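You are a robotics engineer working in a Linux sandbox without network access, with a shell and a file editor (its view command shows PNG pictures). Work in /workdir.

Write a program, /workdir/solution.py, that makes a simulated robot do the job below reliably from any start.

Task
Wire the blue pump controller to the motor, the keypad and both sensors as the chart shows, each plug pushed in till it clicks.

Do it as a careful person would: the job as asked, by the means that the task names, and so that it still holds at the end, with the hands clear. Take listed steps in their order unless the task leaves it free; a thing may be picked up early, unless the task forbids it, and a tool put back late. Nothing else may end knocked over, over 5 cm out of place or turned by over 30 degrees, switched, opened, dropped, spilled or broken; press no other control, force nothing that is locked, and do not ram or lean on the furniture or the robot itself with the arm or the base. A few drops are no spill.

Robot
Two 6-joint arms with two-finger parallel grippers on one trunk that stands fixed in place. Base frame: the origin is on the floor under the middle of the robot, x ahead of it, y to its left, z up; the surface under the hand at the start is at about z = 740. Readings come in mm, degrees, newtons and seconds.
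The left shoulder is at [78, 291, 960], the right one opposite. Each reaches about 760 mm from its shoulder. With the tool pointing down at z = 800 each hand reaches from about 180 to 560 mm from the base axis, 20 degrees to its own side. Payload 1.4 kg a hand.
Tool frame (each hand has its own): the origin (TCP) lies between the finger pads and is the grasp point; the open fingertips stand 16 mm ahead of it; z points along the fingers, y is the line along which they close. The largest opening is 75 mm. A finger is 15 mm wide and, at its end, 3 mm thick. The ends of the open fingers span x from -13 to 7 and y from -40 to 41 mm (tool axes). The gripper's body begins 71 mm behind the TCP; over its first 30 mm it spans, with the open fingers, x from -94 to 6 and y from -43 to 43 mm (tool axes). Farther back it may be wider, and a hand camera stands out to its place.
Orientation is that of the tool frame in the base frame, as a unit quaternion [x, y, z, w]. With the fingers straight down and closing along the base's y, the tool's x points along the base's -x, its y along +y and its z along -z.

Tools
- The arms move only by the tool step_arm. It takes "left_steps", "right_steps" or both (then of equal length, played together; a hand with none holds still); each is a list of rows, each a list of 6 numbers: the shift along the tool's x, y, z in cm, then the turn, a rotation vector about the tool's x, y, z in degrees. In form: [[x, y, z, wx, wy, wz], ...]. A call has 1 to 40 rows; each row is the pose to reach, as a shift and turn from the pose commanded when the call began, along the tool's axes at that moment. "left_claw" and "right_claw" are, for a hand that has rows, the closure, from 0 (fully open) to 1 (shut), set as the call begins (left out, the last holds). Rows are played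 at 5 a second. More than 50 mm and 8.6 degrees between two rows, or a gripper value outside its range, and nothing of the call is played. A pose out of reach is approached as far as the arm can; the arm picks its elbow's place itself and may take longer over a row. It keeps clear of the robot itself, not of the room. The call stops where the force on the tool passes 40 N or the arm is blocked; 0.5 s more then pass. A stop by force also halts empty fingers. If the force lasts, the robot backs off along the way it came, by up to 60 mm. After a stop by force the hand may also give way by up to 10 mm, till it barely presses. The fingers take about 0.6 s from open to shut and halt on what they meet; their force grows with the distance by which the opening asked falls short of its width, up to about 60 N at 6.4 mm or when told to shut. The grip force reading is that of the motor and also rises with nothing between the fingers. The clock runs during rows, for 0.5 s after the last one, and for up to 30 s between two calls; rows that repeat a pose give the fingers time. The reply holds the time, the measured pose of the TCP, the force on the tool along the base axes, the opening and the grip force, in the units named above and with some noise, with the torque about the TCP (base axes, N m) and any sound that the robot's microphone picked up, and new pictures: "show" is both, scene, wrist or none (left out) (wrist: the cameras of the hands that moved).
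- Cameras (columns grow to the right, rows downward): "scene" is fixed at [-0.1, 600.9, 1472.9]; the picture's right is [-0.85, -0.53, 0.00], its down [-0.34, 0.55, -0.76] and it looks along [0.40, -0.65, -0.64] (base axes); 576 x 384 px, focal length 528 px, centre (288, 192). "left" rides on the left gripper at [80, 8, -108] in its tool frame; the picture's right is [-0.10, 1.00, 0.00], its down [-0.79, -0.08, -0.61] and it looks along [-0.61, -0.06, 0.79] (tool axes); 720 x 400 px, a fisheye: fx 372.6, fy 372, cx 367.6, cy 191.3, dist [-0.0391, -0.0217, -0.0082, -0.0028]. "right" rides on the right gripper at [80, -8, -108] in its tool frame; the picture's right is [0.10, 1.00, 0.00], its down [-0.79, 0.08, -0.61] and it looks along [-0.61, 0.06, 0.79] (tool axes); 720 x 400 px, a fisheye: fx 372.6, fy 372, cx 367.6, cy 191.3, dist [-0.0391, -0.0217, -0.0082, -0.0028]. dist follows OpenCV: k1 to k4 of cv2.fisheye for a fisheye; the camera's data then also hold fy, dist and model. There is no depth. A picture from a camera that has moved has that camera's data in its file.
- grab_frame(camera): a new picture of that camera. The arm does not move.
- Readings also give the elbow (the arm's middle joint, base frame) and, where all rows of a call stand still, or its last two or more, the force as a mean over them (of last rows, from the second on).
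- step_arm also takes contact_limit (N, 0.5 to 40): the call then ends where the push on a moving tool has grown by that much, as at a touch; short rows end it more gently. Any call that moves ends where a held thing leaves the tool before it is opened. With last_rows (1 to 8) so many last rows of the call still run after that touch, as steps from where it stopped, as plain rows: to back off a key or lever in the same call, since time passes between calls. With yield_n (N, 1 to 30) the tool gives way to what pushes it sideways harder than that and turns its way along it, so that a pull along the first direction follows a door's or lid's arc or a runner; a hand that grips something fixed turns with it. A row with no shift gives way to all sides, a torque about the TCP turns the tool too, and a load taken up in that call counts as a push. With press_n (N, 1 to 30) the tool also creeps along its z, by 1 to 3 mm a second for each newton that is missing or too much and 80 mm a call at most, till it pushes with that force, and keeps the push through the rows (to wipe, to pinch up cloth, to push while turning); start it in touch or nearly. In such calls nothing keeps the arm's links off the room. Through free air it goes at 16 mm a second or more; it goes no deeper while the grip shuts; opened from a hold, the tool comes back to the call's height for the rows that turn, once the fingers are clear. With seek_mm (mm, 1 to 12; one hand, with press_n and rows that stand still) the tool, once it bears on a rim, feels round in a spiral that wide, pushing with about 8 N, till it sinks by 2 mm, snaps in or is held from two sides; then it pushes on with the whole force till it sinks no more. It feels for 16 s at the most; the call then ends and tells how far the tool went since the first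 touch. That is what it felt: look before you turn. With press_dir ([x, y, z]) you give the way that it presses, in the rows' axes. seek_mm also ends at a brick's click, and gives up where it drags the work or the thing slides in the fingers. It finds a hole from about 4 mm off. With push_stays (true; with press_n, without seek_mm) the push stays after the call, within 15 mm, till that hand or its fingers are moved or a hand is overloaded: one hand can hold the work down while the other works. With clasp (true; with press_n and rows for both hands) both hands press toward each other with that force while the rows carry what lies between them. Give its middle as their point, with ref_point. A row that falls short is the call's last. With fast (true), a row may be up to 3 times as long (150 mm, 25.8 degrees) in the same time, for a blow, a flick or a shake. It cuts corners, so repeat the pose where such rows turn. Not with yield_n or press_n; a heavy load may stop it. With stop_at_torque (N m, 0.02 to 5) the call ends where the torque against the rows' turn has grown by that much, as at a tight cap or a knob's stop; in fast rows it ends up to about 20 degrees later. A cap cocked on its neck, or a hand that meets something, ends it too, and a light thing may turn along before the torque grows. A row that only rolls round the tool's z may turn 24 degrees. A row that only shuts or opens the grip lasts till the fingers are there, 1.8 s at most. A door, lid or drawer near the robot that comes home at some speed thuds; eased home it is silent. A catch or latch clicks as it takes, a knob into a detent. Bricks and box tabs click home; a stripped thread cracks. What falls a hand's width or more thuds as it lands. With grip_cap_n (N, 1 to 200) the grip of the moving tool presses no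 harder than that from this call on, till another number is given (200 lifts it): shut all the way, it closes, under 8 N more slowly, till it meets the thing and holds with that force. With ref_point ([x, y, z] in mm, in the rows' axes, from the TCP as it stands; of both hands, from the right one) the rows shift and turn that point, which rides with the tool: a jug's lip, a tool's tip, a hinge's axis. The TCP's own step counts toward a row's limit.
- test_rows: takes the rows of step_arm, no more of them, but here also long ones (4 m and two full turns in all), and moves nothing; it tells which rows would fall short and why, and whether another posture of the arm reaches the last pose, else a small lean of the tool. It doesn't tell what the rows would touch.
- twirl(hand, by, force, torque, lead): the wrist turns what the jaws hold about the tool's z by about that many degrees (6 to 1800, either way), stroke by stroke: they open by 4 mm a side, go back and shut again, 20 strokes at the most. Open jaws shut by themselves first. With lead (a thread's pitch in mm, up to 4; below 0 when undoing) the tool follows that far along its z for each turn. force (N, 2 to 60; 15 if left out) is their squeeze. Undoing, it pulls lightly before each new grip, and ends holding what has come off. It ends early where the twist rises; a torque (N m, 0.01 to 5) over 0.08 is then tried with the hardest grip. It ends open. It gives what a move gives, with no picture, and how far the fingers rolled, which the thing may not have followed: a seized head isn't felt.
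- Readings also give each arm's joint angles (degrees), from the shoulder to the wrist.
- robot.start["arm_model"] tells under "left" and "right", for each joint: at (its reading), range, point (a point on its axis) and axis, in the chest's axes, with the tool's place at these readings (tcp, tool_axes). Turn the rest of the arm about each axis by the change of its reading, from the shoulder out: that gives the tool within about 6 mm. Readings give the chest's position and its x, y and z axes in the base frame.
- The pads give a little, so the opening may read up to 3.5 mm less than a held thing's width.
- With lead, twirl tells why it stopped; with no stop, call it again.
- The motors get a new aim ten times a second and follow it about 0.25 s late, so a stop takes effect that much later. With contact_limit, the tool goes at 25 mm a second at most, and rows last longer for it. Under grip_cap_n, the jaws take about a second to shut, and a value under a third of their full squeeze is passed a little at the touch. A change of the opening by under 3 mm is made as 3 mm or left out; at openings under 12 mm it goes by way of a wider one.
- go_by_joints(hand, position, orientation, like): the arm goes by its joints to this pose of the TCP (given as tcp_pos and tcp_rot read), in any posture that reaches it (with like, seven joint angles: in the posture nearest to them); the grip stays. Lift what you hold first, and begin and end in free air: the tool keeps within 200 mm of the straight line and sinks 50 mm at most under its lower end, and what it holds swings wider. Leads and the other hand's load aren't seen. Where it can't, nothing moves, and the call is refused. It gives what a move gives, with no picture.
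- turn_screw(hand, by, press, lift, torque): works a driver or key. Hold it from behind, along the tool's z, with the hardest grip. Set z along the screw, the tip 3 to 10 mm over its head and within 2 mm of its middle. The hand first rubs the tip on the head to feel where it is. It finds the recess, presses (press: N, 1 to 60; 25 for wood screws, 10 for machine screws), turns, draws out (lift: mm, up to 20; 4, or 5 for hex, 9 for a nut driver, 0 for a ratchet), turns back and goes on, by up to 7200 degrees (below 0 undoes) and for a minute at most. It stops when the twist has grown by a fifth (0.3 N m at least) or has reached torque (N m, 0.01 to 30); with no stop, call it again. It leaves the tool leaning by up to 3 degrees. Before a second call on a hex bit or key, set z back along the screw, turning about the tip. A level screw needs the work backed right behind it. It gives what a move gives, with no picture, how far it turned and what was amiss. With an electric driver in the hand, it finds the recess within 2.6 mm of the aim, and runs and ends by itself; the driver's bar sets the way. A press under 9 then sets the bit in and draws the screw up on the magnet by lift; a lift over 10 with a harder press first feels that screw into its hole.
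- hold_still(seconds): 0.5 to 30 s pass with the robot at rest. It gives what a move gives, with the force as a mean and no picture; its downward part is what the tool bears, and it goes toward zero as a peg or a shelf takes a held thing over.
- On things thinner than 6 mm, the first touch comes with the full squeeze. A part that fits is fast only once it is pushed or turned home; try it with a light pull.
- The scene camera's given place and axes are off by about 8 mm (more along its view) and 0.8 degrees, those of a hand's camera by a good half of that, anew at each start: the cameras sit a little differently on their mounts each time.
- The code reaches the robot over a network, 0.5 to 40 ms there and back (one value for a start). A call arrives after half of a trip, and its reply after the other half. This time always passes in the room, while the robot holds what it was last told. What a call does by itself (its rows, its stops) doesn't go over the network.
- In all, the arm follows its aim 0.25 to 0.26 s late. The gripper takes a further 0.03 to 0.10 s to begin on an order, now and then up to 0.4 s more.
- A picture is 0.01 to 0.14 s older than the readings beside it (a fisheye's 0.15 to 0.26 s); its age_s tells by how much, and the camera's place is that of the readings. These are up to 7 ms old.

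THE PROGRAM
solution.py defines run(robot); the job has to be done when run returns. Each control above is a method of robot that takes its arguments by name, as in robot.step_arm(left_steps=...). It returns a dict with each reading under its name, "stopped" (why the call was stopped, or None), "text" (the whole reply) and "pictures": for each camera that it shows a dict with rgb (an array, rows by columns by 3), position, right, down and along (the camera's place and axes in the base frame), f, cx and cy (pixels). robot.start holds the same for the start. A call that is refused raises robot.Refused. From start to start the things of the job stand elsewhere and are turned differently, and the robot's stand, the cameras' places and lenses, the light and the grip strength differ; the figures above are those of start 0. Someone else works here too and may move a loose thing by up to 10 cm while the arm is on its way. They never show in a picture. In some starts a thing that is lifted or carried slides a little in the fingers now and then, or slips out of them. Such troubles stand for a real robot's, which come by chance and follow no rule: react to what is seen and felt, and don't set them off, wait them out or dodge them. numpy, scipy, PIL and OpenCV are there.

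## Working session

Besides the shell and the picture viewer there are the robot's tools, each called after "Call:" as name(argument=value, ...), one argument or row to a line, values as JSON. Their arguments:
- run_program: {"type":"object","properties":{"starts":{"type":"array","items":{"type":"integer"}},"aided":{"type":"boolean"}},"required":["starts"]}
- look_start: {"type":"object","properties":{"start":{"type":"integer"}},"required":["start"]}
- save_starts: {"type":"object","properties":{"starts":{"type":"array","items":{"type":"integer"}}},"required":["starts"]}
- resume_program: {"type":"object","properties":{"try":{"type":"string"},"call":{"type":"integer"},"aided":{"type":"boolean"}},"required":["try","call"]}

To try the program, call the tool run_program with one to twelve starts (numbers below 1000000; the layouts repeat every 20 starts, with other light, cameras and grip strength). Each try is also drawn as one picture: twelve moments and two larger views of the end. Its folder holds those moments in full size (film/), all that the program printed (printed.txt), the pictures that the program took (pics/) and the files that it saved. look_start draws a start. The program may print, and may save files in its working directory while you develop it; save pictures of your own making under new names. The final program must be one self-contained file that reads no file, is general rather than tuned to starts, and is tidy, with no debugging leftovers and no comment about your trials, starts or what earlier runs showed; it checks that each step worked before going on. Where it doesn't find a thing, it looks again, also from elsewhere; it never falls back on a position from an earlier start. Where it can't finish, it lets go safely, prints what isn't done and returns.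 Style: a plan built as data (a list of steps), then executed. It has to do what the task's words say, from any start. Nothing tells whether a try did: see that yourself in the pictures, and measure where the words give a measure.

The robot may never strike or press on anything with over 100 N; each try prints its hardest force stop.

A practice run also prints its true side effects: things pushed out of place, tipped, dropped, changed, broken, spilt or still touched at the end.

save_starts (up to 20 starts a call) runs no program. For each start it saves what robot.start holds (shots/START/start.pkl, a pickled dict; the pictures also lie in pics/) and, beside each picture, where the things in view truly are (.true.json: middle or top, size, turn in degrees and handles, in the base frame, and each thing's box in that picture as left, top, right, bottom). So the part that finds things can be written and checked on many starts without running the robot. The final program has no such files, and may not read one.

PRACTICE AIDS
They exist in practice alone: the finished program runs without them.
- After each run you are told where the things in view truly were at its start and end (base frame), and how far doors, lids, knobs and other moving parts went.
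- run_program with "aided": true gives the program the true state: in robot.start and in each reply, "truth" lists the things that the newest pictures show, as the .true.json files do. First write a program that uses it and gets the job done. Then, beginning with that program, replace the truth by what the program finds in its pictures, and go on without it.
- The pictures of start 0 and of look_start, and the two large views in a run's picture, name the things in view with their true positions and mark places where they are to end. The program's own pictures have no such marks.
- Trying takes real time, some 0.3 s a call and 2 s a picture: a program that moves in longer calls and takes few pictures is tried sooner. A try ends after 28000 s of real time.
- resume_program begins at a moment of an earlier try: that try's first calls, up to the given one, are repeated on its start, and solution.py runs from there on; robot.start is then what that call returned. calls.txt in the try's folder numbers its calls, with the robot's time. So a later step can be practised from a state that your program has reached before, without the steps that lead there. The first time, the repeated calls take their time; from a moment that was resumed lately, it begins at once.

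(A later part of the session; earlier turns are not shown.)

```bash
cd /workdir; cat src/f_job.py
```

```text
# ---------------------------------------------------------------- the work

TRAVEL = TABLE + 110            # of the empty hand
CARRY = TABLE + 80              # of the hand with a plug
LEANS = (35, 30, 40, 26)        # of the hand while it holds a plug level for its socket
CLEARANCES = (20, 14, 10)       # by how much the fingers open wider than the plug
LEANING_GRASPS = sorted(product(CLEARANCES, LEANS, (0, 8, -8, 15, -15), (0, 12, -12, 22, -22)),     # with roll and skew
                        key=lambda way: -way[0] / 3 + LEANS.index(way[1]) / 2 + abs(way[2]) / 3 + abs(way[3]) / 5)
SURVEY_VIEWS = ((130, 150, 890, 0, 33), (90, 250, 835, 0, 35), (80, 130, 850, -45, 25),    # before the controller,
                (90, 40, 830, 0, 38), (100, 20, 850, 30, 25))                              # beside it, z, yaw, lean
APPROACH = ((60, 50, 25), (30, 0, 12), (12, 0, 0))      # of the plug's nose before its socket, beside it and over it
AIMS = ((0, 0), (0, 0), (0, 1.3), (0, -1.3), (1.3, 0), (-1.3, 0))      # beside and over the socket's middle
SAG = 0.5                       # by which the arm falls short in height on its last small steps
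STROKES = ((14, 2, 0, 0), (18, 2, 0, 0), (22, 2, 0, 0), (28, 1, 0, 0),     # force, rows for which it lasts, pitch, yaw
           (28, 1, 1.5, 0), (28, 1, 0, 1.5), (28, 1, 0, -1.5), (28, 1, -1.5, 0), (34, 1, 0, 0), (34, 1, 1.5, 0))
SNUG = (1.5, 0.3, 1.2, 0.4, 1.5, 0.4)       # how far a held plug may be from where it was taken
SLID = (5, 0.3, 5, 0.4, 12, 0.4)            # and after it has slid
SURE = 1.75                     # score of a plug that was seen well
ASIDE = 205.0                   # so far before the devices a plug is clear of the cords of the inner leads
SOCKET_VIEWS = ((70, 65, 12), (70, 65, 25), (60, 45, 35))       # of the tool before a socket, over it, and its lean


def lifted(T, height):
    return shift(z=max(height - T[2, 3], 0)) @ T


def view_of(x, y):
    """The tool's pose from which its camera looks down on a place of the mat."""
    lean = np.interp(x, (250, 450), (-10, 10))
    return hand_pose(x - 30 - 3 * lean, y, TABLE + 150, 0, lean)


@dataclass
class Hold:
    """A plug between an arm's fingers."""
    arm: Arm
    colour: str
    taken: np.ndarray           # its pose in the tool's frame, as it was taken
    grip: np.ndarray            # and as it was last seen
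    device: str = None          # at whose socket it is

    @property
    def pose(self):
        return self.arm.tool @ self.grip

    @property
    def gap(self):
        """By how much the fingers stand wider than the plug."""
        lead = LEADS[self.colour]
        return self.arm.opening - abs(self.grip[1, 1:3]) @ (lead.width, lead.height)

    @property
    def wide(self):
        """The opening that frees the plug."""
        return LEADS[self.colour].width + 12

    def tool(self, T):
        """The tool's pose that puts the plug at T."""
        return T @ inverse(self.grip)

    def lowered(self, tool):
        """A pose of the tool, brought down till the plug or the hand is just over the mat."""
        points = np.vstack([hand_shape(self.arm, self.wide), apply(self.grip, plug_corners(self.colour))])
        return shift(z=TABLE + 1.3 - apply(tool, points)[:, 2].min()) @ tool

    def releases(self, T):
        """The tool's poses from which the plug comes to lie flat at T.
        One that is held by its top and bottom is let go tilted, so that it topples."""
        rolls = (35, -35, 145, -145) if abs(self.grip[1, 2]) > 0.7 else (0,)
        tools = [self.tool(T @ turn(x=roll)) for roll in rolls]
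        return [self.lowered(tool) for tool in tools if tool[2, 2] < 0]


class Job:
    def __init__(self, robot):
        self.robot = robot
        self.arms = {side: Arm(robot, side) for side in ("left", "right")}
        self.survey = Survey(list(self.arms.values()))
        self.mounted = set()        # sides whose camera has been measured on the hand
        self.calibrated = set()     # and whose arm has been measured against the devices
        self.loose = []             # the other plugs that were last seen on the mat
        self.mat = None
        self.hold = None
        self.home_marks = {}        # how far each plug seemed to stand out once it was home

    # ------------------------------------------------------------ getting about

    @property
    def controller(self):
        return self.survey.device("controller")

    def travel(self, arm, T, **options):
        """Goes to T over the top of everything."""
        height = CARRY if self.hold else TRAVEL
        ends = [lifted(U, height) for U in (arm.tool, T) if U[2, 3] < height - 5]
        return arm.move(*ends, T, **options)

    def park(self, side):
        arm = self.arms[side]
        T = hand_pose(290, arm.sign * 380, TABLE + 220, 0, 10)
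        if np.linalg.norm(arm.miss(T)[:3]) > 40:
            self.travel(arm, T)
        if arm.adrift:
            arm.restate()

    def use(self, arm):
        """Gives an arm, with the other one out of its way."""
        self.park("left" if arm.side == "right" else "right")
        return arm

    def arm_for(self, colour):
        """The arm on whose side of the controller a lead's device stands."""
        side = "left" if self.survey.device(CHART[colour])[1, 3] > self.controller[1, 3] else "right"
        if CHART[colour] not in self.survey.found or side not in self.calibrated:
            raise Trouble(f"the {CHART[colour]} hasn't been found")
        return self.arms[side]

    def inward(self, device, colour):
        """1 where a lead's other socket is to the left of the one in this device, else -1."""
        return self.arm_for(colour).sign * (1 if device == "controller" else -1)

    def look(self, arm, picture):
        held = [apply(self.hold.pose, plug_corners(self.hold.colour, -4))] if self.hold else []
        before = arm.tool  # dev
        shares = self.survey.refine(arm, picture, held)
        print("look", {k[:4]: round(v, 2) for k, v in shares.items()}, arm.tool[:3, 3] - before[:3, 3])  # dev
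        return shares

    # ------------------------------------------------------------ finding things

    def learn_devices(self, side):
        """Finds the devices on one side, and calibrates that side's arm against them."""
        arm = self.use(self.arms[side])
        if side in self.mounted or self.survey.fit_mount(arm, Picture(self.robot.start["pictures"][side])):
            self.mounted.add(side)
        for x, y in product((390, 320), (120, 10, 230, -100)):
            picture = self.travel(arm, hand_pose(x, arm.sign * y, TABLE + 150, 0, 33), look=True)
            if side in self.mounted or self.survey.fit_mount(arm, picture):
                self.mounted.add(side)
                if self.survey.discover(arm, picture):
                    self.look(arm, picture)
                    break
        else:
            raise Trouble("the controller wasn't found")
        for back, beside, z, yaw, lean in SURVEY_VIEWS:
            T = hand_pose(self.controller[0, 3] - back, self.controller[1, 3] + arm.sign * beside, z, arm.sign * yaw, lean)
            if arm.reaches(T):
                picture = arm.move(T, look=True)
                if len(self.survey.found) < len(DEVICES):
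                    self.survey.discover(arm, picture)
                self.look(arm, picture)
        self.calibrated.add(side)
        print({name: self.survey.state[self.survey.parts[name]] for name in self.survey.found}, arm.error)  # dev

    def find_remaining_devices(self):
        """Looks from other places while a device is missing."""
        for side, back, beside in product(sorted(self.calibrated), (160, 220, 110), (140, 210)):
            arm = self.arms[side]
            T = hand_pose(self.controller[0, 3] - back, self.controller[1, 3] + arm.sign * beside, TABLE + 130, 0, 38)
            if len(self.survey.found) < len(DEVICES) and arm.reaches(T):
                picture = self.travel(self.use(arm), T, look=True)
                self.survey.discover(arm, picture)
                self.look(arm, picture)
        if len(self.survey.found) < len(DEVICES):
            raise Trouble("not found: " + ", ".join(sorted(set(DEVICES) - self.survey.found)))

    def plugs_in(self, arm, picture):
        """The loose plugs that a picture shows."""
        eye = arm.camera[:3, 3]
        seats = [self.survey.seat(name, colour)[:3, 3] for name, colour in self.survey.occupied]
        return [plug for colour in LEADS if self.loose_ends(colour)
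                for plug in find_plugs(picture, arm.camera, colour, self.controller[0, 3])
                if all(np.linalg.norm(np.cross(seat - eye, unit(plug.place - eye))) > 14 for seat in seats)]

    def loose_ends(self, colour):
        return 2 - sum(colour == other for _, other in self.survey.occupied)

    def search(self, colour):
        """Looks over the mat until it has seen a lead's loose plugs."""
        arm, (front, middle) = self.use(self.arm_for(colour)), self.controller[:2, 3]
        self.loose, self.mat, plugs = [], MatMap(self.controller), []
        for beside in (100, -50, 250, -200, 380):
            for T in (view_of(front - back, middle + arm.sign * beside) for back in (100, 220)):
                if arm.reaches(T):
                    picture = self.travel(arm, T, opening=FULL_OPENING, look=True)
                    self.look(arm, picture)
                    self.loose = distinct(self.loose + self.plugs_in(arm, picture))
                    self.mat.update(arm, picture, self.loose)
            print("seen", [(p.colour, p.place[:2].round(), round(heading(p.pose)), round(roll_of(p.pose)), round(p.score, 2)) for p in self.loose])  # dev
            plugs = [plug for plug in self.loose if plug.colour == colour][:self.loose_ends(colour)]
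            if sum(plug.score > SURE for plug in plugs) == self.loose_ends(colour):
                break
        if not plugs:
            raise Trouble(f"no loose {colour} plug was found")
        return [plug for plug in plugs if plug.score > SURE] or plugs

    def find(self, device, colour, laid=None):
        """The loose plug that was laid at a pose, or else the one that gets to a device without its cord
        crossing itself."""
        plugs = self.search(colour)
        if laid is None:
            way = sum(plug.pose[:3, 0] for plug in plugs)
            chosen = min(plugs, key=lambda plug: self.inward(device, colour) * np.cross(way, plug.place)[2])
        else:
            chosen = min(plugs, key=lambda plug: np.linalg.norm(plug.place - laid[:3, 3]))
        self.loose = [plug for plug in self.loose if plug is not chosen]
        return chosen

    # ------------------------------------------------------------ taking a plug

    def obstacles(self):
        return fixed_obstacles(self.survey) + [plug_obstacle(plug.colour, plug.pose) for plug in self.loose]

    def leaning_grasps(self, colour, T, obstacles, spare=0.0, plain=False):
        """The grasps with which a plug at T can go into either of its sockets, the best first."""
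        arm = self.arm_for(colour)
        seats = [self.survey.seat(name, colour) for name in (CHART[colour], "controller")]
        rolled = roll_of(T)
        for clearance, lean, roll, skew in LEANING_GRASPS:
            opening = LEADS[colour].width + clearance + PAD_LENGTH * np.radians(abs(skew))
            grasp = Grasp(arm, opening, lean, GRIP_BACK, roll + rolled - np.clip(rolled, -20, 20), skew)
            if (not (plain and (roll or skew)) and grasp.fits(T, obstacles, spare)
                    and arm.reaches(*(seat @ inverse(grasp.grip(T)) for seat in seats))):
                yield grasp

    def distance(self, T):
        """How far a pose is before the row of devices."""
        return -(inverse(self.controller) @ T)[0, 3]

    def free_spot(self, hold, near, distances=None):
        """The tool's pose that lays a held plug close to `near`, where it can be taken well; or None.
        A springy cord undoes a turn, so the plug is turned as little as can be. It takes the lead's other
        plug along when it is drawn lengthwise, but only in part when it is moved sideways."""
        colour, arm, way = hold.colour, hold.arm, level(near)[:2, 0]
        hand, body = hand_shape(arm, hold.wide), solid(plug_corners(colour))
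        others = [plug_obstacle(plug.colour, plug.pose) for plug in self.loose if plug.colour != colour]
        others += fixed_obstacles(self.survey)
        least, most = distances or (70, max(self.distance(near), 160))
        steps, turns = np.arange(-144, 145, 12), sorted(range(-120, 121, 30), key=abs)
        moves = sorted(np.array(list(product(steps, steps))), key=lambda move: np.hypot(*move) - 0.4 * way @ move)
        for twist, plain, move in product(turns, (True, False), moves):
            T = lying_pose(colour, near[:2, 3] + move, heading(near) + twist)
            if abs(heading(T)) > 125 or not least <= self.distance(T) <= most or not self.mat.is_bare(colour, T):
                continue
            drawn = way * (way @ move)
            obstacles = others + [plug_obstacle(colour, shift(*drawn + share * (move - drawn)) @ plug.pose)
                                  for plug in self.loose if plug.colour == colour for share in (0, 0.5)]
            for tool in hold.releases(T) if is_clear(apply(T, body), obstacles, 12) else ():
                if (is_clear(apply(tool, hand), obstacles)
                        and arm.reaches(tool, shift(z=60) @ tool, opening=hold.wide, elbow=EASY_ELBOW)
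                        and any(self.leaning_grasps(colour, T, obstacles, 3, plain))):
                    return tool
        return None

    def upright_grasp(self, plug, near, distances):
        """A grasp from above with which a plug can be laid out close to `near`."""
        colour, T, obstacles = plug.colour, plug.pose, self.obstacles()
        arms = sorted((self.arms[side] for side in self.calibrated), key=lambda arm: arm is not self.arm_for(colour))
        for roll, arm, skew in product((0, 12, -12, 22, -22), arms, (0, 180)):
            grasps = [Grasp(arm, LEADS[colour].width + clearance, 0, back, roll, skew)
                      for clearance, back in product(CLEARANCES, (0, 8, -8))]
            grasps.sort(key=lambda grasp: self.mat.cord_under(grasp, T))
            grasp = next((grasp for grasp in grasps if grasp.fits(T, obstacles)), None)
            if grasp and self.free_spot(Hold(arm, colour, grasp.grip(T), grasp.grip(T)), near, distances) is not None:
                return grasp
        raise Trouble(f"no hand has room at the {colour} plug")

    def home_in(self, plug, grasp, above):
        """Looks at a plug from so far above a grasp, and corrects its pose."""
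        arm, colour, T = self.use(grasp.arm), plug.colour, grasp.tool(plug.pose, above)
        near = np.linalg.norm(arm.miss(T)[:3]) < 40
        picture = (Arm.move if near else self.travel)(arm, T, opening=grasp.opening, look=True)
        self.look(arm, picture)
        T, share, body = fit_lying(picture, arm.camera, colour, plug.place, heading(plug.pose), 20, 2.0)
        print("hover", round(share, 2), round(body, 2), to_vector(inverse(plug.pose) @ T), T[:3, 3], round(heading(T)), round(roll_of(T)))  # dev
        if share < 0.5 or body < 0.45:
            raise Trouble(f"the {colour} plug isn't where it was seen")
        self.mat.update(arm, picture, [*self.loose, Plug(colour, T, share)])
        plug.pose = lying_pose(colour, T[:3, 3], heading(T), roll_of(T) * (abs(roll_of(T)) > 10))
        dump(self, plug)  # dev

    def pick(self, plug, grasp):
        """Takes a plug that the hand hovers over, and lifts it."""
        arm, colour = grasp.arm, plug.colour
        print("pick", colour, plug.place, round(heading(plug.pose)), arm.side, grasp.opening, grasp.lean, grasp.back, grasp.roll, grasp.skew)  # dev
        self.home_in(plug, grasp, 20)
        if not grasp.has_room(plug.pose, fixed_obstacles(self.survey), -4):
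            raise Trouble(f"the hand has no room at the {colour} plug")
        arm.settle(grasp.tool(plug.pose, 20), 4)
        arm.move(grasp.tool(plug.pose), step=6)
        arm.settle(grasp.tool(plug.pose), 2.5)
        if grasp.roll:      # the lower fingertip lets the hand farther down once it has come in
            narrow = replace(grasp, opening=LEADS[colour].width + 5)
            arm.hold(2, opening=narrow.opening)
            arm.move(narrow.tool(plug.pose), step=6)
        print("miss", arm.miss(grasp.tool(plug.pose)), arm.force)  # dev
        arm.hold(4, opening=0)
        rolls = (0,) if grasp.lean else (0, np.copysign(90, roll_of(plug.pose)))
        grips = [squared(inverse(arm.tool) @ level(plug.pose) @ turn(x=grasp.roll + roll)) for roll in rolls]
        hold = min((Hold(arm, colour, grip, grip) for grip in grips), key=lambda hold: abs(hold.gap + 1))
        if not -2.3 < hold.gap < (-0.25 if grasp.lean else 2):
            opening = arm.opening
            arm.hold(3, opening=grasp.opening)
            raise Trouble(f"the fingers shut to {opening:.1f} mm on the {colour} plug")
        self.hold = hold
        self.measure_grip(arm.move(grasp.tool(plug.pose, CARRY - arm.tool[2, 3]), step=15, look=True))

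    def measure_grip(self, picture):
        """Finds how the plug sits between the fingers."""
        hold = self.hold
        (grip, share), (slid, slid_share) = (
            fit_plug(picture, hold.colour, inverse(hold.arm.mount), hold.taken, spread, span, 2.0)
            for spread, span in ((SNUG, 10), (SLID, 25)))
        print("grip", round(share, 2), to_vector(inverse(hold.taken) @ grip), round(slid_share, 2), to_vector(inverse(hold.taken) @ slid), hold.arm.opening, apply(inverse(grip), (0, 0, 0)))  # dev
        if slid_share > share + 0.12:
            hold.taken, grip, share = slid, slid, slid_share
        if share < 0.4 or abs(hold.gap + 1) > 3:
            raise Trouble(f"the {hold.colour} plug isn't seen between the fingers")
        hold.grip = grip

    def set_down(self, near, distances=None):
        """Lays the held plug on a free spot close to `near`, or else below the hand. Gives its pose."""
        hold, arm = self.hold, self.hold.arm
        tool = self.free_spot(hold, near, distances)
        if tool is None:
            tool = hold.lowered(shift(x=min(self.distance(hold.pose) - 110, 0)) @ arm.tool)
        print("set down", (tool @ hold.grip)[:3, 3], round(heading(tool @ hold.grip)), round(roll_of(tool @ hold.grip)))  # dev
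        self.travel(arm, shift(z=10) @ tool, step=20)
        arm.move(tool, step=6)
        self.let_go()
        return tool @ hold.grip

    def let_go(self):
        """Opens the fingers and draws them up, along their faces."""
        hold, arm, self.hold = self.hold, self.hold.arm, None
        if hold.device:
            self.survey.occupied.add((hold.device, hold.colour))
        arm.send([arm.joints] * 4, opening=hold.wide)
        arm.move(arm.tool @ shift(*35 * unit(arm.tool[2, :3] * (1, 0, 1))), step=12)

    def lay_out(self, plug, near, distances=None):
        """Moves a plug to a free spot close to `near`, and gives its pose there."""
        grasp = self.upright_grasp(plug, near, distances)
        self.home_in(plug, grasp, 45)
        self.pick(plug, grasp if grasp.fits(plug.pose, self.obstacles(), -2) else self.upright_grasp(plug, near, distances))
        return self.set_down(near, distances)

    def fetch(self, device, colour):
        """Takes the plug for a socket with the leaning hand. Where that can't be done, it lays the plug out
        first; one that its cord twists over again is laid before the socket, where the cord lies otherwise."""
        laid, before_socket = None, self.survey.socket(device, colour) @ shift(x=-130)
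        for last in (False, False, True):
            plug = self.find(device, colour, laid)
            grasp = next(self.leaning_grasps(colour, plug.pose, self.obstacles()), None)
            if grasp:
                self.home_in(plug, grasp, 45)
                for grasp in self.leaning_grasps(colour, plug.pose, self.obstacles()):
                    if last or not self.mat.cord_under(grasp, plug.pose):
                        return self.pick(plug, grasp)
            if not last:
                twisted = laid is not None and abs(roll_of(plug.pose)) > 45
                laid = self.lay_out(plug, before_socket if twisted else plug.pose)
        raise Trouble(f"the {colour} plug couldn't be laid out")

    def put_aside(self, colour):
        """Gets a lead's loose plug out from where the cords of the inner leads will lie."""
        sign = self.arm_for(colour).sign
        near = self.controller @ shift(-ASIDE - 25, sign * 120) @ turn(z=-sign * 90)
        for last in (False, False, True):
            plug = self.find("controller", colour)
            if self.distance(plug.pose) > ASIDE - 15 * last:
                return
            if not last:
                self.lay_out(plug, near, (ASIDE + 5, ASIDE + 40))
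        raise Trouble(f"the {colour} plug doesn't stay aside")

    # ------------------------------------------------------------ plugging it in

    def aim(self, device, gap, beside=0.0, over=0.0, pitch=0.0, yaw=0.0):
        """The tool's pose that holds the plug's nose so far before its socket."""
        hold = self.hold
        nose = self.survey.socket(device, hold.colour) @ shift(-gap, beside, over) @ turn(y=pitch, z=yaw)
        return hold.tool(nose @ shift(-LEADS[hold.colour].nose - PLUG_LENGTH / 2))

    def nose(self):
        """Where the readings put the held plug's nose: inside its socket, beside its middle and over it."""
        hold = self.hold
        mouth = self.survey.socket(hold.device, hold.colour)
        return apply(inverse(mouth) @ hold.pose, (PLUG_LENGTH / 2 + LEADS[hold.colour].nose, 0, 0))

    def line_up(self, device, views):
        """Brings the held plug before its socket, measuring both at each stop. It comes from the side of
        the lead's other socket, so that the other plug stays on that side and not under this one."""
        arm, taken, side = self.hold.arm, self.hold.taken, self.inward(device, self.hold.colour)
        for gap, beside, over in views:
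            T = self.aim(device, gap, side * beside, over)
            picture = arm.move(T, step=30 if beside else 10, look=True)
            print("lined", arm.miss(T), arm.force)  # dev
            if np.linalg.norm(arm.miss(T)[:3]) > 12:
                raise Trouble(f"the {self.hold.colour} plug is held back")
            self.look(arm, picture)
            self.measure_grip(picture)
            slide = to_vector(inverse(taken) @ self.hold.grip)
            if np.linalg.norm(slide[:3]) > 6 or np.linalg.norm(slide[3:]) > 12:
                raise Trouble(f"the {self.hold.colour} plug has slid in the fingers")

    def feed(self, device, offset):
        """Slides the plug's nose up to its socket, and lightly against it."""
        hold = self.hold
        hold.device = device
        for gap in (6, 3, 0, -3, -3, -3):
            hold.arm.move(shift(z=SAG) @ self.aim(device, gap, *offset), step=3)
            depth, astray = self.nose()[0], np.linalg.norm(self.nose()[1:] - offset)
            print("feed", gap, self.nose(), to_vector(inverse(self.survey.seat(device, hold.colour)) @ hold.pose)[3:], truth(hold.arm, hold))  # dev
            if gap < 0 and (astray < 1 or depth > 2):
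                break
        if astray > 5:
            raise Trouble(f"the {hold.colour} plug is pulled aside")

    def stroke(self, peak, rows, *aim):
        """One short push along the socket's axis, or a pull. Gives whether a click was heard."""
        hold, arm = self.hold, self.hold.arm
        way = np.sign(peak) * self.survey.seat(hold.device, hold.colour)[:3, 0]
        joints = arm.joints_for(self.aim(hold.device, -self.nose()[0] - np.sign(peak), *aim), arm.true_joints)
        if joints is None:
            raise Trouble(f"the {arm.side} arm doesn't reach the {hold.device}")
        nose = apply(hold.grip, (PLUG_LENGTH / 2 + LEADS[hold.colour].nose, 0, 0))
        flank = [(10 + abs(peak)) / 2] * (abs(peak) > 24)
        forces = [5, 10, *flank, *[abs(peak)] * rows, *flank, 10, 6, 3, 0, 0]
        arm.send([joints - arm.error + arm.windup(joints, nose, way * force) for force in forces], fast=True)
        print("stroke", peak, aim, self.nose(), to_vector(inverse(self.survey.seat(hold.device, hold.colour)) @ hold.pose)[3:], arm.reply.get("heard"), arm.opening, truth(arm, hold))  # dev
        return arm.reply.get("heard") in ("snap", "click")

    def push_home(self, offset, strokes=STROKES):
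        """Pushes ever harder, and rocks a plug that binds. Gives whether it clicked."""
        for peak, rows, pitch, yaw in strokes:
            if self.stroke(peak, rows, *offset, pitch, yaw):
                return True
            if peak > 14 and self.nose()[0] < 2.5:
                break
        return False

    def withdraw(self):
        """Draws the held plug out of its socket."""
        hold = self.hold
        for peak in (12, 16, 20, 24):
            if self.nose()[0] > 2.5:
                self.stroke(-peak, 2)
        if self.nose()[0] > 2.5:
            raise Trouble(f"the {hold.colour} plug is stuck in the {hold.device}")
        hold.arm.move(self.aim(hold.device, 20), step=10)
        hold.device = None

    def insert(self, device):
        """Puts the held plug into its socket, aiming a little differently each time it doesn't go in."""
        views = APPROACH
        for offset in AIMS:
            self.line_up(device, views)
            self.feed(device, offset)
            if self.push_home(offset):
                return self.let_go()
            self.withdraw()
            views = APPROACH[1:]
        raise Trouble(f"the {self.hold.colour} plug doesn't go into the {device}")

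    def protrusion(self, device, colour):
        """How far a plug stands out of its socket, by where the line of sight to it meets the socket's
        level; or None where it isn't seen there."""
        arm = self.use(self.arm_for(colour))
        for back, over, lean in SOCKET_VIEWS:
            view = self.survey.socket(device, colour) @ hand_pose(-back, 0, over, 0, lean)
            if arm.reaches(view):
                picture = self.travel(arm, view, opening=FULL_OPENING, look=True)
                self.look(arm, picture)
                seat = self.survey.seat(device, colour)
                T, share = fit_plug(picture, colour, inverse(arm.camera), seat, (6, 1, 0.7, 1, 1.5, 1.5), 20)
                print("check", device, colour, round(share, 2), round(body_likeness(picture, colour, inverse(arm.camera) @ T), 2), to_vector(inverse(seat) @ T))  # dev
                if share > 0.55 and body_likeness(picture, colour, inverse(arm.camera) @ T) > 0.55:
                    eye, middle = apply(inverse(seat), [arm.camera[:3, 3], T[:3, 3]])
                    return middle[2] * (eye[0] - middle[0]) / (eye[2] - middle[2]) - middle[0]
        return None

    def press_again(self, device, colour, out):
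        """Takes hold of a plug that stands so far out of its socket, and pushes it home."""
        arm, T = self.arm_for(colour), self.survey.seat(device, colour) @ shift(x=-out)
        grasp = Grasp(arm, LEADS[colour].width + 12, LEANS[0], GRIP_BACK)
        tool = T @ inverse(grasp.grip(lying_pose(colour, (0, 0), 0)))
        self.travel(arm, shift(z=30) @ tool, opening=grasp.opening)
        arm.move(tool, step=6)
        arm.settle(tool, 2.5)
        arm.hold(4, opening=0)
        grip = squared(inverse(arm.tool) @ T)
        self.hold = Hold(arm, colour, grip, grip, device)
        if abs(self.hold.gap + 1) < 2:
            self.push_home((0, 0), STROKES[:6])
        self.let_go()

    def is_home(self, device, colour):
        """Looks whether a plug is in its socket, and presses it once more where it has come out a little."""
        mark = self.home_marks.get((device, colour), np.inf)
        out = self.protrusion(device, colour)
        if out is not None and out > min(mark + 1.2, 2.0):
            self.press_again(device, colour, out)
            out = self.protrusion(device, colour)
        if out is None:
            self.survey.occupied.discard((device, colour))
            return False
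        if out > 3:
            raise Trouble(f"the {colour} plug stands {out:.0f} mm out of the {device}")
        self.home_marks[device, colour] = out
        return True

    def connect(self, device, colour):
        """Plugs a lead into a device, unless it is seen to be home there."""
        if (device, colour) in self.survey.occupied and self.is_home(device, colour):
            return
        self.fetch(device, colour)
        self.insert(device)
        if not self.is_home(device, colour):
            raise Trouble(f"the {colour} plug hasn't stayed in the {device}")

    def make_safe(self):
        """Frees the hands after a step has failed."""
        hold = self.hold
        if hold and hold.arm.opening > 5:
            try:
                if hold.device:
                    self.withdraw()
                self.set_down(hold.pose)
            except Trouble as trouble:
                print(f"Letting go where the plug is: {trouble}")
        if self.hold:
            self.let_go()
        for side, arm in self.arms.items():
            if arm.adrift:
                self.park(side)
```

```bash
cd /workdir; cat src/a_geom.py src/b_things.py
```

```text
"""Wires the pump controller to the motor, the keypad and both sensors.

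The hand cameras find the sockets and, on the way, calibrate the arms against them. Each plug is
found on the mat, taken from behind with a leaning hand, measured in the grip, lined up with its
socket and pushed in till it clicks.

Lengths are in mm, angles in degrees, forces in N. Poses are 4 x 4 matrices.
"""
from dataclasses import dataclass, replace
from functools import cached_property
from itertools import product

import cv2
import numpy as np
from scipy.ndimage import gaussian_filter1d
from scipy.spatial.transform import Rotation


# ---------------------------------------------------------------- geometry

def pose(position=(0, 0, 0), rotation=None):
    T = np.eye(4)
    T[:3, 3] = position
    if rotation is not None:
        T[:3, :3] = rotation
    return T


def inverse(T):
    return pose(-T[:3, :3].T @ T[:3, 3], T[:3, :3].T)


def apply(T, points):
    return np.asarray(points, float) @ T[:3, :3].T + T[:3, 3]


def turn(x=0.0, y=0.0, z=0.0):
    return pose(rotation=cv2.Rodrigues(np.radians([x, y, z]))[0])


def shift(x=0.0, y=0.0, z=0.0):
    return pose((x, y, z))


def from_vector(v):
    """The pose for a shift and a rotation vector."""
    return shift(*v[:3]) @ turn(*v[3:])


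def to_vector(T):
    return np.r_[T[:3, 3], Rotation.from_matrix(T[:3, :3]).as_rotvec(degrees=True)]


def heading(T):
    """The direction of a pose's x axis, seen from above."""
    return float(np.degrees(np.arctan2(T[1, 0], T[0, 0])))


def level(T):
    """The upright pose with the same place and heading."""
    return shift(*T[:3, 3]) @ turn(z=heading(T))


def wrap(angle):
    return (angle + 180) % 360 - 180


def unit(v):
    return v / (np.linalg.norm(v, axis=-1, keepdims=True) + 1e-12)


def solve(residuals, x, mean, information, scale):
    """One robust Gauss-Newton step under a Gaussian prior. Gives the state and its information."""
    r = residuals(x)
    J = np.array([(residuals(x + 1e-3 * e) - r) / 1e-3 for e in np.eye(len(x))]).T
    w = 1 / (1 + (r / scale) ** 2)
    H = information + J.T @ (J * w[:, None])
    return x - np.linalg.solve(H, J.T @ (w * r) + information @ (x - mean)), H


# ---------------------------------------------------------------- pictures

@dataclass
class Outline:
    """Points on a thing's visible lines, in its own frame. Where width is 0 the line is an edge
    whose colour mix rises toward `across`; else it is a bar of that width, bright in the mix."""
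    points: np.ndarray
    along: np.ndarray
    across: np.ndarray
    mix: np.ndarray
    width: np.ndarray

    @staticmethod
    def of(lines):
        """From lines given as (start, end, across, mix, width, number of points)."""
        rows = []
        for a, b, across, mix, width, count in lines:
            way = np.subtract(b, a, dtype=float)
            points = a + np.outer((np.arange(count) + 0.5) / count, way)
            rows.append(np.hstack([points, np.tile([*unit(way), *across, *mix, width], (count, 1))]))
        rows = np.vstack(rows)
        return Outline(rows[:, :3], rows[:, 3:6], rows[:, 6:9], rows[:, 9:12], rows[:, 12])

    def part(self, chosen):
        return Outline(*(column[chosen] for column in vars(self).values()))


@dataclass
class Match:
    """Where an outline's points were found in a picture."""
    points: np.ndarray
    pixels: np.ndarray
    normals: np.ndarray
    share: float

    def errors(self, picture, T):
        return ((picture.project(apply(T, self.points)) - self.pixels) * self.normals).sum(1)


class Picture:
    """A picture of a hand's fisheye camera. Poses passed in are in the camera's frame."""

    def __init__(self, data):
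        self.rgb = np.asarray(data["rgb"], np.float32)
        self.focal = np.array([data["f"], data["fy"]])
        self.centre = np.array([data["cx"], data["cy"]])
        self.dist = np.asarray(data["dist"])
        axes = np.array([data["right"], data["down"], data["along"]]).T
        self.read_pose = pose(data["position"], Rotation.from_matrix(axes).as_matrix())

    @cached_property
    def masks(self):
        return colour_masks(self.rgb)

    @cached_property
    def smooth(self):
        return cv2.GaussianBlur(self.rgb, (0, 0), 1.0)

    def radius(self, angle):
        k, a = self.dist, angle * angle
        return angle * (1 + a * (k[0] + a * (k[1] + a * (k[2] + a * k[3]))))

    def project(self, points):
        r = np.hypot(points[..., 0], points[..., 1]) + 1e-9
        angle = np.minimum(np.arctan2(r, points[..., 2]), 1.3)
        return points[..., :2] * (self.radius(angle) / r)[..., None] * self.focal + self.centre

    def contains(self, pixels, margin=4):
        size = np.array(self.rgb.shape[1::-1])
        return (((pixels > margin) & (pixels < size - margin)).all(-1)
                & (np.linalg.norm(pixels - self.centre, axis=-1) < 345))

    def sample(self, pixels, image=None, method=cv2.INTER_LINEAR):
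        flat = np.ascontiguousarray(pixels, np.float32).reshape(len(pixels), -1, 2)
        image = self.rgb if image is None else image
        values = cv2.remap(image, flat, None, method, borderMode=cv2.BORDER_REPLICATE)
        return values.reshape(pixels.shape[:-1] + image.shape[2:])

    def draw(self, outline, T):
        """An outline's pixels, its normals there and the half widths of its bars."""
        points, R = apply(T, outline.points), T[:3, :3]
        pixels = self.project(points)
        tangent = self.project(points + 0.1 * outline.along @ R.T) - pixels
        normals = unit(tangent[:, ::-1] * [-1, 1])
        scale = ((self.project(points + 0.1 * outline.across @ R.T) - pixels) * normals).sum(1) * 10
        return pixels, normals * np.sign(scale)[:, None], outline.width * abs(scale) / 2

    def search(self, outline, T, span):
        """The shift in pixels, up to span, at which the outline fits best."""
        pixels, normals, half = self.draw(outline, T)
        steps = np.arange(-span, span + 1.0)
        shifts = np.stack(np.meshgrid(steps, steps), -1).reshape(-1, 2)

        def value(offset):
            at = (pixels + normals * offset[:, None])[:, None] + shifts
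            return (self.sample(at, self.smooth) * outline.mix[:, None]).sum(-1)

        above, below = value(half + 2), value(-half - 2)
        response = np.where(half[:, None] > 0, value(half * 0) - np.maximum(above, below), above - below)
        score = np.tanh(response[self.contains(pixels)] / 40).sum(0)
        return shifts[np.argmax(score - 0.02 * np.linalg.norm(shifts, axis=1))]

    def match(self, outline, T, reach, offset=(0, 0), colour=None):
        """Finds the outline's lines within reach pixels of where the pose puts them.
        With a colour, edges count for little where that colour goes on outside them."""
        pixels, normals, half = self.draw(outline, T)
        pixels = pixels + offset
        step, pad = 0.25, np.ceil(min(half.max(), 12) + 4)
        line = np.arange(-reach - pad, reach + pad + 0.01, step)
        profile = self.sample(pixels[:, None] + normals[:, None] * line[:, None], method=cv2.INTER_CUBIC)
        slope = gaussian_filter1d((profile * outline.mix[:, None]).sum(-1), 3.2, order=1) / step
        places = np.arange(-reach, reach + 0.01, step)
        rows = np.arange(len(pixels))

        def slope_at(at):
            index = np.stack(np.broadcast_arrays((at - line[0]) / step, rows[:, None]), -1)
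            return self.sample(index, slope.astype(np.float32))

        flank = np.where(half > 0, np.maximum(half, 1.2), 0)[:, None]
        rise, fall = slope_at(places - flank), -slope_at(places + flank)
        score = np.where(flank > 0, np.sqrt(rise.clip(0) * fall.clip(0)), rise)
        peaks = np.zeros_like(score)
        peaks[:, 1:-1] = score[:, 1:-1] * (score[:, 1:-1] >= np.maximum(score[:, :-2], score[:, 2:]))
        if colour:
            outside = pixels[:, None] + normals[:, None] * (places - 2.5)[:, None]
            peaks *= 1 - 0.85 * self.sample(outside, self.masks[colour])
        best = peaks.argmax(1)
        found = (peaks.max(1) > 5) & self.contains(pixels) & ((half == 0) | (half > 0.8))
        best = best.clip(1, len(places) - 2)
        a, b, c = (score[rows, best + i] for i in (-1, 0, 1))
        at = places[best] + step * 0.5 * (a - c) / np.minimum(a - 2 * b + c, -1e-6)
        return Match(outline.points[found], (pixels + normals * at[:, None])[found], normals[found],
                     float((found & (abs(at) < 1)).mean()))


# ---------------------------------------------------------------- the equipment

TABLE = 740.0
SOCKET_HEIGHT = 45.0
PLUG_LENGTH = 32.0              # of a plug's body, without nose and sleeve
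SLEEVE_LENGTH = 10.0
CORNER = 2.0                    # radius of a plug's edges


@dataclass(frozen=True)
class Lead:
    width: float
    height: float
    nose: float
    keyed: bool
    plug_mix: tuple
    frame_mix: tuple


LEADS = {
    "red": Lead(22, 16, 12, True, (1, -0.8, -0.2), (1, -0.5, -0.3)),
    "yellow": Lead(16, 14, 12, True, (1, 0, -1), (0.6, 0.5, -0.6)),
    "blue": Lead(14, 14, 10, False, (-0.3, -0.9, 1.2), (-0.5, -0.2, 1)),
    "white": Lead(14, 14, 10, False, (0.6, -0.2, 0.4), (0.33, 0.33, 0.33)),
}


@dataclass(frozen=True)
class Device:
    sockets: dict               # colour of a socket's frame: its place to the left of the middle
    frame: tuple                # half width and half height of the frames
    foot: float                 # half length of the straight part of the lower front edge
    bulk: tuple                 # its blocks: where each begins behind the front, its half width and its top


DEVICES = {
    "controller": Device({"yellow": 72, "red": 24, "white": -24, "blue": -72}, (16.5, 13.5), 92, ((0, 98, 33),)),
    "motor": Device({"red": 0}, (16.1, 13.1), 20, ((0, 29, 33), (28, 75, 68))),
    "keypad": Device({"yellow": 0}, (16.4, 13.3), 26, ((0, 32, 42),)),
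    "pressure sensor": Device({"blue": 0}, (15.8, 12.8), 18, ((0, 24, 36),)),
    "flow sensor": Device({"white": 0}, (15.8, 12.8), 18, ((0, 24, 36),)),
}
FRAME_BAR = 3.0
CONTROLLER_TOP = 31.6           # above the sockets
FOOT = 43.5                     # how far below the sockets the rounded lower edges are seen
MAT_MIX = (-0.3, 1.1, 0)
FINGER_HULL = ((7, -1.5, 18), (7, 5, 18), (-6, -1.5, 18), (7, 28, -38), (-30, 36, -45), (-45, -1.5, -25), (7, -1.5, -50))
PALM = (6, 0, -45)


def device_outline(name):
    """A device's front; x points into it, and the origin is level with its sockets."""
    device = DEVICES[name]
    (w, h), foot = device.frame, device.foot
    lines = [((0, -foot, -FOOT), (0, foot, -FOOT), (0, 0, -1), MAT_MIX, 0, int(foot / 2.5))]
    if name == "controller":
        lines.append(((0, -foot, CONTROLLER_TOP), (0, foot, CONTROLLER_TOP), (0, 0, 1), (0, 0.5, 0.5), 0, 30))
    for colour, y in device.sockets.items():
        mix = LEADS[colour].frame_mix
        for s in (-1, 1):
            lines.append(((0, y - w + 2.5, s * h), (0, y + w - 2.5, s * h), (0, 0, 1), mix, FRAME_BAR, 12))
            lines.append(((0, y + s * w, 2.5 - h), (0, y + s * w, h - 2.5), (0, 1, 0), mix, FRAME_BAR, 10))
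    return Outline.of(lines)


def finger_outline(opening):
    """The ends of both fingers as the hand's camera sees them, in the tool's frame."""
    lines = []
    for s in (-1, 1):
        for a, b, across, count in (((6.15, 0.7, 16), (6.15, 2.5, 16), (0, 0, 1), 5),
                                    ((6.15, 3.2, 14), (6.15, 7.05, -8), (0, s, 0), 14),
                                    ((5.15, 0, 15.5), (-4, 0, 15.7), (0, -s, 0), 7),
                                    ((-6, 0, 14), (-15, 0, 4), (0, -s, 0), 7)):
            a, b = ((x, s * (opening / 2 + y), z) for x, y, z in (a, b))
            lines.append((a, b, across, MAT_MIX, 0, count))
    return Outline.of(lines)


def plug_corners(colour, inset=0.0):
    lead = LEADS[colour]
    half = np.array([PLUG_LENGTH, lead.width, lead.height]) / 2 - inset
    return np.array([(x, y, z) for x in (-1, 1) for y in (-1, 1) for z in (-1, 1)]) * half


def plug_hull(colour, T, margin):
    """The corners of a box round a plug at T, with its nose and its sleeve."""
    corners = plug_corners(colour, -margin)
    corners[:, 0] += np.where(corners[:, 0] > 0, LEADS[colour].nose, -SLEEVE_LENGTH)
    return apply(T, corners)


def plug_outline(colour, T):
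    """The rim of a plug's body as the camera sees it at the pose T; x points to the nose."""
    eye = inverse(T)[:3, 3]
    corners = plug_corners(colour, CORNER)
    edges = np.array([(i, i + bit) for i in range(8) for bit in (1, 2, 4) if not i & bit])
    a, b = corners[edges.T]
    out = unit(np.cross(a - eye, b - eye))
    out *= np.sign((out * a).sum(1))[:, None]
    on_rim = ((corners - a[:, None]) * out[:, None]).sum(2).max(1) < 1e-6
    counts = np.linalg.norm(np.cross(b - a, unit(a - eye)), axis=1).astype(int).clip(2)
    return Outline.of([(a[i] + CORNER * out[i], b[i] + CORNER * out[i], -out[i], LEADS[colour].plug_mix, 0, counts[i])
                       for i in np.flatnonzero(on_rim)])


def colourfulness(rgb):
    """How much of each lead's colour the pixels hold."""
    r, g, b = np.moveaxis(rgb, -1, 0)
    low, high = rgb.min(-1), rgb.max(-1)
    return {"red": r - np.maximum(g, b), "yellow": np.minimum(r, g) - b,
            "blue": b - np.maximum(r, 0.8 * g), "white": 1.5 * low - 0.5 * high}


def colour_masks(rgb):
    """The pixels that show each lead's colour, the black of the sleeves and the green mat."""
    rgb = cv2.GaussianBlur(rgb, (0, 0), 0.8)
    r, g, b = np.moveaxis(rgb, -1, 0)
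    green = (g > 1.15 * r) & (g > 1.05 * b) & (g > 40)
    mat_r, mat_g, _ = np.median(rgb[green], axis=0) if green.any() else (80, 120, 90)
    low, high = rgb.min(-1), rgb.max(-1)
    pale = 1 - 0.45 * (1 - mat_r / mat_g)
    masks = {"red": (r > 1.5 * g) & (r > 1.45 * b) & (r > 0.4 * mat_g),
             "yellow": (np.minimum(r, g) > 1.4 * b) & (g > 0.66 * r) & (r > 0.9 * g) & (r > 0.7 * mat_g),
             "blue": (b > 1.28 * g) & (b > 1.5 * r) & (b > 0.45 * mat_g),
             "white": (r > pale * g) & (low > 0.76 * high) & (low > 0.7 * mat_g),
             "black": (high < 0.62 * mat_g) & (g < 1.2 * r + 4),
             "mat": (r < pale * g) & (b < 1.05 * g) & (g > 0.4 * mat_g)}
    return {name: mask.astype(np.float32) for name, mask in masks.items()}


def find_frames(picture, camera):
    """The coloured frames of the sockets in a picture, as (colour, place)."""
    ty, tz = np.meshgrid(np.arange(-24.0, 25), np.arange(-19.0, 20))
    templates = [np.clip(2 - abs(np.maximum(abs(ty) - 16.3, abs(tz - slope * ty) - 13.3)), 0, 1).astype(np.float32)
                 for slope in (-0.1, 0, 0.1)]
    y, z = np.meshgrid(camera[1, 3] - np.arange(-330.0, 330), TABLE + SOCKET_HEIGHT - np.arange(-55.0, 55))
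    hits = []
    for x in camera[0, 3] + np.geomspace(130, 400, 26):
        wall = np.stack([np.full_like(y, x), y, z], -1)
        front = picture.sample(picture.project(apply(inverse(camera), wall)))
        for colour, amount in colourfulness(front).items():
            for template in templates:
                likeness = cv2.matchTemplate(amount, template, cv2.TM_CCOEFF_NORMED)
                plain = template - template.mean()
                likeness[cv2.matchTemplate(amount, plain / (plain ** 2).sum(), cv2.TM_CCORR) < 20] = 0
                peaks = (likeness > 0.68) & (likeness == cv2.dilate(likeness, np.ones((15, 15))))
                hits += [(likeness[i, j], colour, wall[i + 19, j + 24]) for i, j in zip(*np.nonzero(peaks))]
    frames = []
    for _, colour, place in sorted(hits, key=lambda hit: -hit[0]):
        way = unit(place - camera[:3, 3])
        if all(np.linalg.norm(way - unit(other - camera[:3, 3])) > 0.05 for _, other in frames):
            frames.append((colour, place))
    return frames


def fit_plug(picture, colour, parent, guess, spread, span, noise=0.7, roll=0.0):
    """Fits a plug's body to a picture. `parent` is the pose, seen from the camera, of the frame that
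    the guess is given in; `spread` tells how far the guess may be off, in its own axes, and `noise`
    how far the rim may be, in pixels. The plug may be rolled about its length from the guess.
    Gives the plug's pose in that frame and the share of its rim that was found there."""
    def placed(x):
        return guess @ from_vector(x) @ turn(x=roll)

    def seen(x):
        return parent @ placed(x)

    x, information = np.zeros(6), np.diag(1 / np.square(spread, dtype=float))
    offset = picture.search(plug_outline(colour, seen(x)), seen(x), span)
    for turn_number, reach in enumerate((5, 4, 3, 2, 2)):
        first = turn_number == 0
        match = picture.match(plug_outline(colour, seen(x)), seen(x), reach, offset * first, colour)
        if len(match.points) < 8:
            return placed(0 * x), 0.0
        for scale in (100 if first else 4, 2):
            x, _ = solve(lambda v: match.errors(picture, seen(v)) / noise, x, np.zeros(6), information, scale)
    return placed(x), picture.match(plug_outline(colour, seen(x)), seen(x), 2, colour=colour).share


def body_likeness(picture, colour, T):
    """How well a plug's colour fills its rim, and ends there, at the pose T seen from the camera."""
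    rim, inward, _ = picture.draw(plug_outline(colour, T), T)
    margin = 1.5 * max(1, picture.focal[0] / np.linalg.norm(T[:3, 3]))
    inside, outside = (picture.sample(rim + inward * margin * s, picture.masks[colour]).mean() for s in (1, -1))
    return float(inside - outside)


def tail_likeness(picture, colour, T):
    """How well a black sleeve and a cord bear out which end of a plug at T is its rear."""
    behind = np.r_[np.linspace(4, 8, 5), np.linspace(3, 11, 5) + SLEEVE_LENGTH] + PLUG_LENGTH / 2
    pixels = picture.project(apply(T, np.outer(behind, (-1, 0, 0))))
    around = pixels[5:, None] + [(-1, 0), (1, 0), (0, -1), (0, 1)]
    return float(picture.sample(pixels[:5], picture.masks["black"]).mean()
                 + picture.sample(around, picture.masks[colour]).max(1).mean()) / 2


@dataclass
class Plug:
    """A plug that lies on the mat."""
    colour: str
    pose: np.ndarray
    score: float

    @property
    def place(self):
        return self.pose[:3, 3]


def roll_of(T):
    return float(np.degrees(np.arctan2(T[2, 1], T[2, 2])))


def lying_pose(colour, place, yaw, roll=0.0):
    lead, T = LEADS[colour], turn(z=yaw) @ turn(x=roll)
    return shift(place[0], place[1], TABLE + abs(T[2, 1:3]) @ (lead.width, lead.height) / 2) @ T


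def fit_lying(picture, camera, colour, place, yaw, span, noise):
    """Fits a plug that lies near a place: flat, or rolled over by a twist in its cord.
    Gives its pose, the share of its rim that was found and how well its colour fills the rim."""
    view, period, fits = inverse(camera), 180 if LEADS[colour].keyed else 90, []
    for roll in range(0, period, 30):
        T, share = fit_plug(picture, colour, view, level(lying_pose(colour, place, yaw, roll)),
                            (6, 6, 1.5, 10 if roll else 2, 3, 10), span, noise, roll)
        body = body_likeness(picture, colour, view @ T)
        fits.append((share + body - 0.2 * bool(roll), T @ turn(x=-period * round(roll_of(T) / period)), share, body))
        if share + body > 1.6:
            break
    return max(fits, key=lambda fit: fit[0])[1:]


def turned_round(T):
    return shift(*T[:3, 3]) @ turn(z=180) @ shift(*-T[:3, 3]) @ T


def plug_seeds(picture, camera, colour, front):
    """Places on the mat, short of x = front, where a picture shows a patch of a plug's colour and size."""
    lead, cell, (eye_x, eye_y, eye_z) = LEADS[colour], 1.5, camera[:3, 3]
    sight = min(2.2 * (eye_z - TABLE) + 80, 420)
    x, y = np.meshgrid(np.arange(min(eye_x - sight, front - 10), front, cell), np.arange(eye_y - sight, eye_y + sight, cell))
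    mat = np.stack([x, y, np.full_like(x, TABLE + lead.height / 2)], -1)
    pixels = picture.project(apply(inverse(camera), mat))
    plan = (picture.sample(pixels, picture.masks[colour]) > 0.5) & picture.contains(pixels) & (np.hypot(x - eye_x, y - eye_y) < sight)
    bodies = cv2.morphologyEx(plan.astype(np.uint8), cv2.MORPH_OPEN, cv2.getStructuringElement(cv2.MORPH_ELLIPSE, (7, 7)))
    count, labels, stats, _ = cv2.connectedComponentsWithStats(bodies)
    seeds = []
    for label in range(1, count):
        area = stats[label, cv2.CC_STAT_AREA] * cell ** 2
        if 220 < area < 5000:
            patch = mat[labels == label]
            middle = patch.mean(0)
            seeds.append(middle)
            if area > 1.7 * PLUG_LENGTH * lead.width:
                axes = np.linalg.svd(patch - middle, full_matrices=False)[2]
                seeds += [patch[(patch - middle) @ axis * s > 0].mean(0) for axis in axes[:2] for s in (-1, 1)]
    return seeds


def find_plugs(picture, camera, colour, front):
    """The plugs of one colour that a picture shows on the mat, the surest first."""
    view, plugs = inverse(camera), []

    def merit(T):
        corners = picture.project(apply(view @ T, plug_corners(colour, 2.5)))
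        return picture.sample(corners, picture.masks[colour]).mean() + tail_likeness(picture, colour, view @ T)

    for seed in plug_seeds(picture, camera, colour, front):
        yaw = max(range(0, 360, 10), key=lambda angle: merit(lying_pose(colour, seed, angle)))
        T, share, body = fit_lying(picture, camera, colour, seed, yaw, 3, 0.7)
        tail, T = max(((tail_likeness(picture, colour, view @ U), U) for U in (T, turned_round(T))), key=lambda pair: pair[0])
        if share > 0.5 and body > 0.55 and tail > 0.3:
            plugs.append(Plug(colour, T, share + body + 0.5 * tail))
    return distinct(plugs)


def distinct(plugs):
    kept = []
    for plug in sorted(plugs, key=lambda p: -p.score):
        if all(np.linalg.norm(plug.place - other.place) > 13 for other in kept):
            kept.append(plug)
    return kept
```

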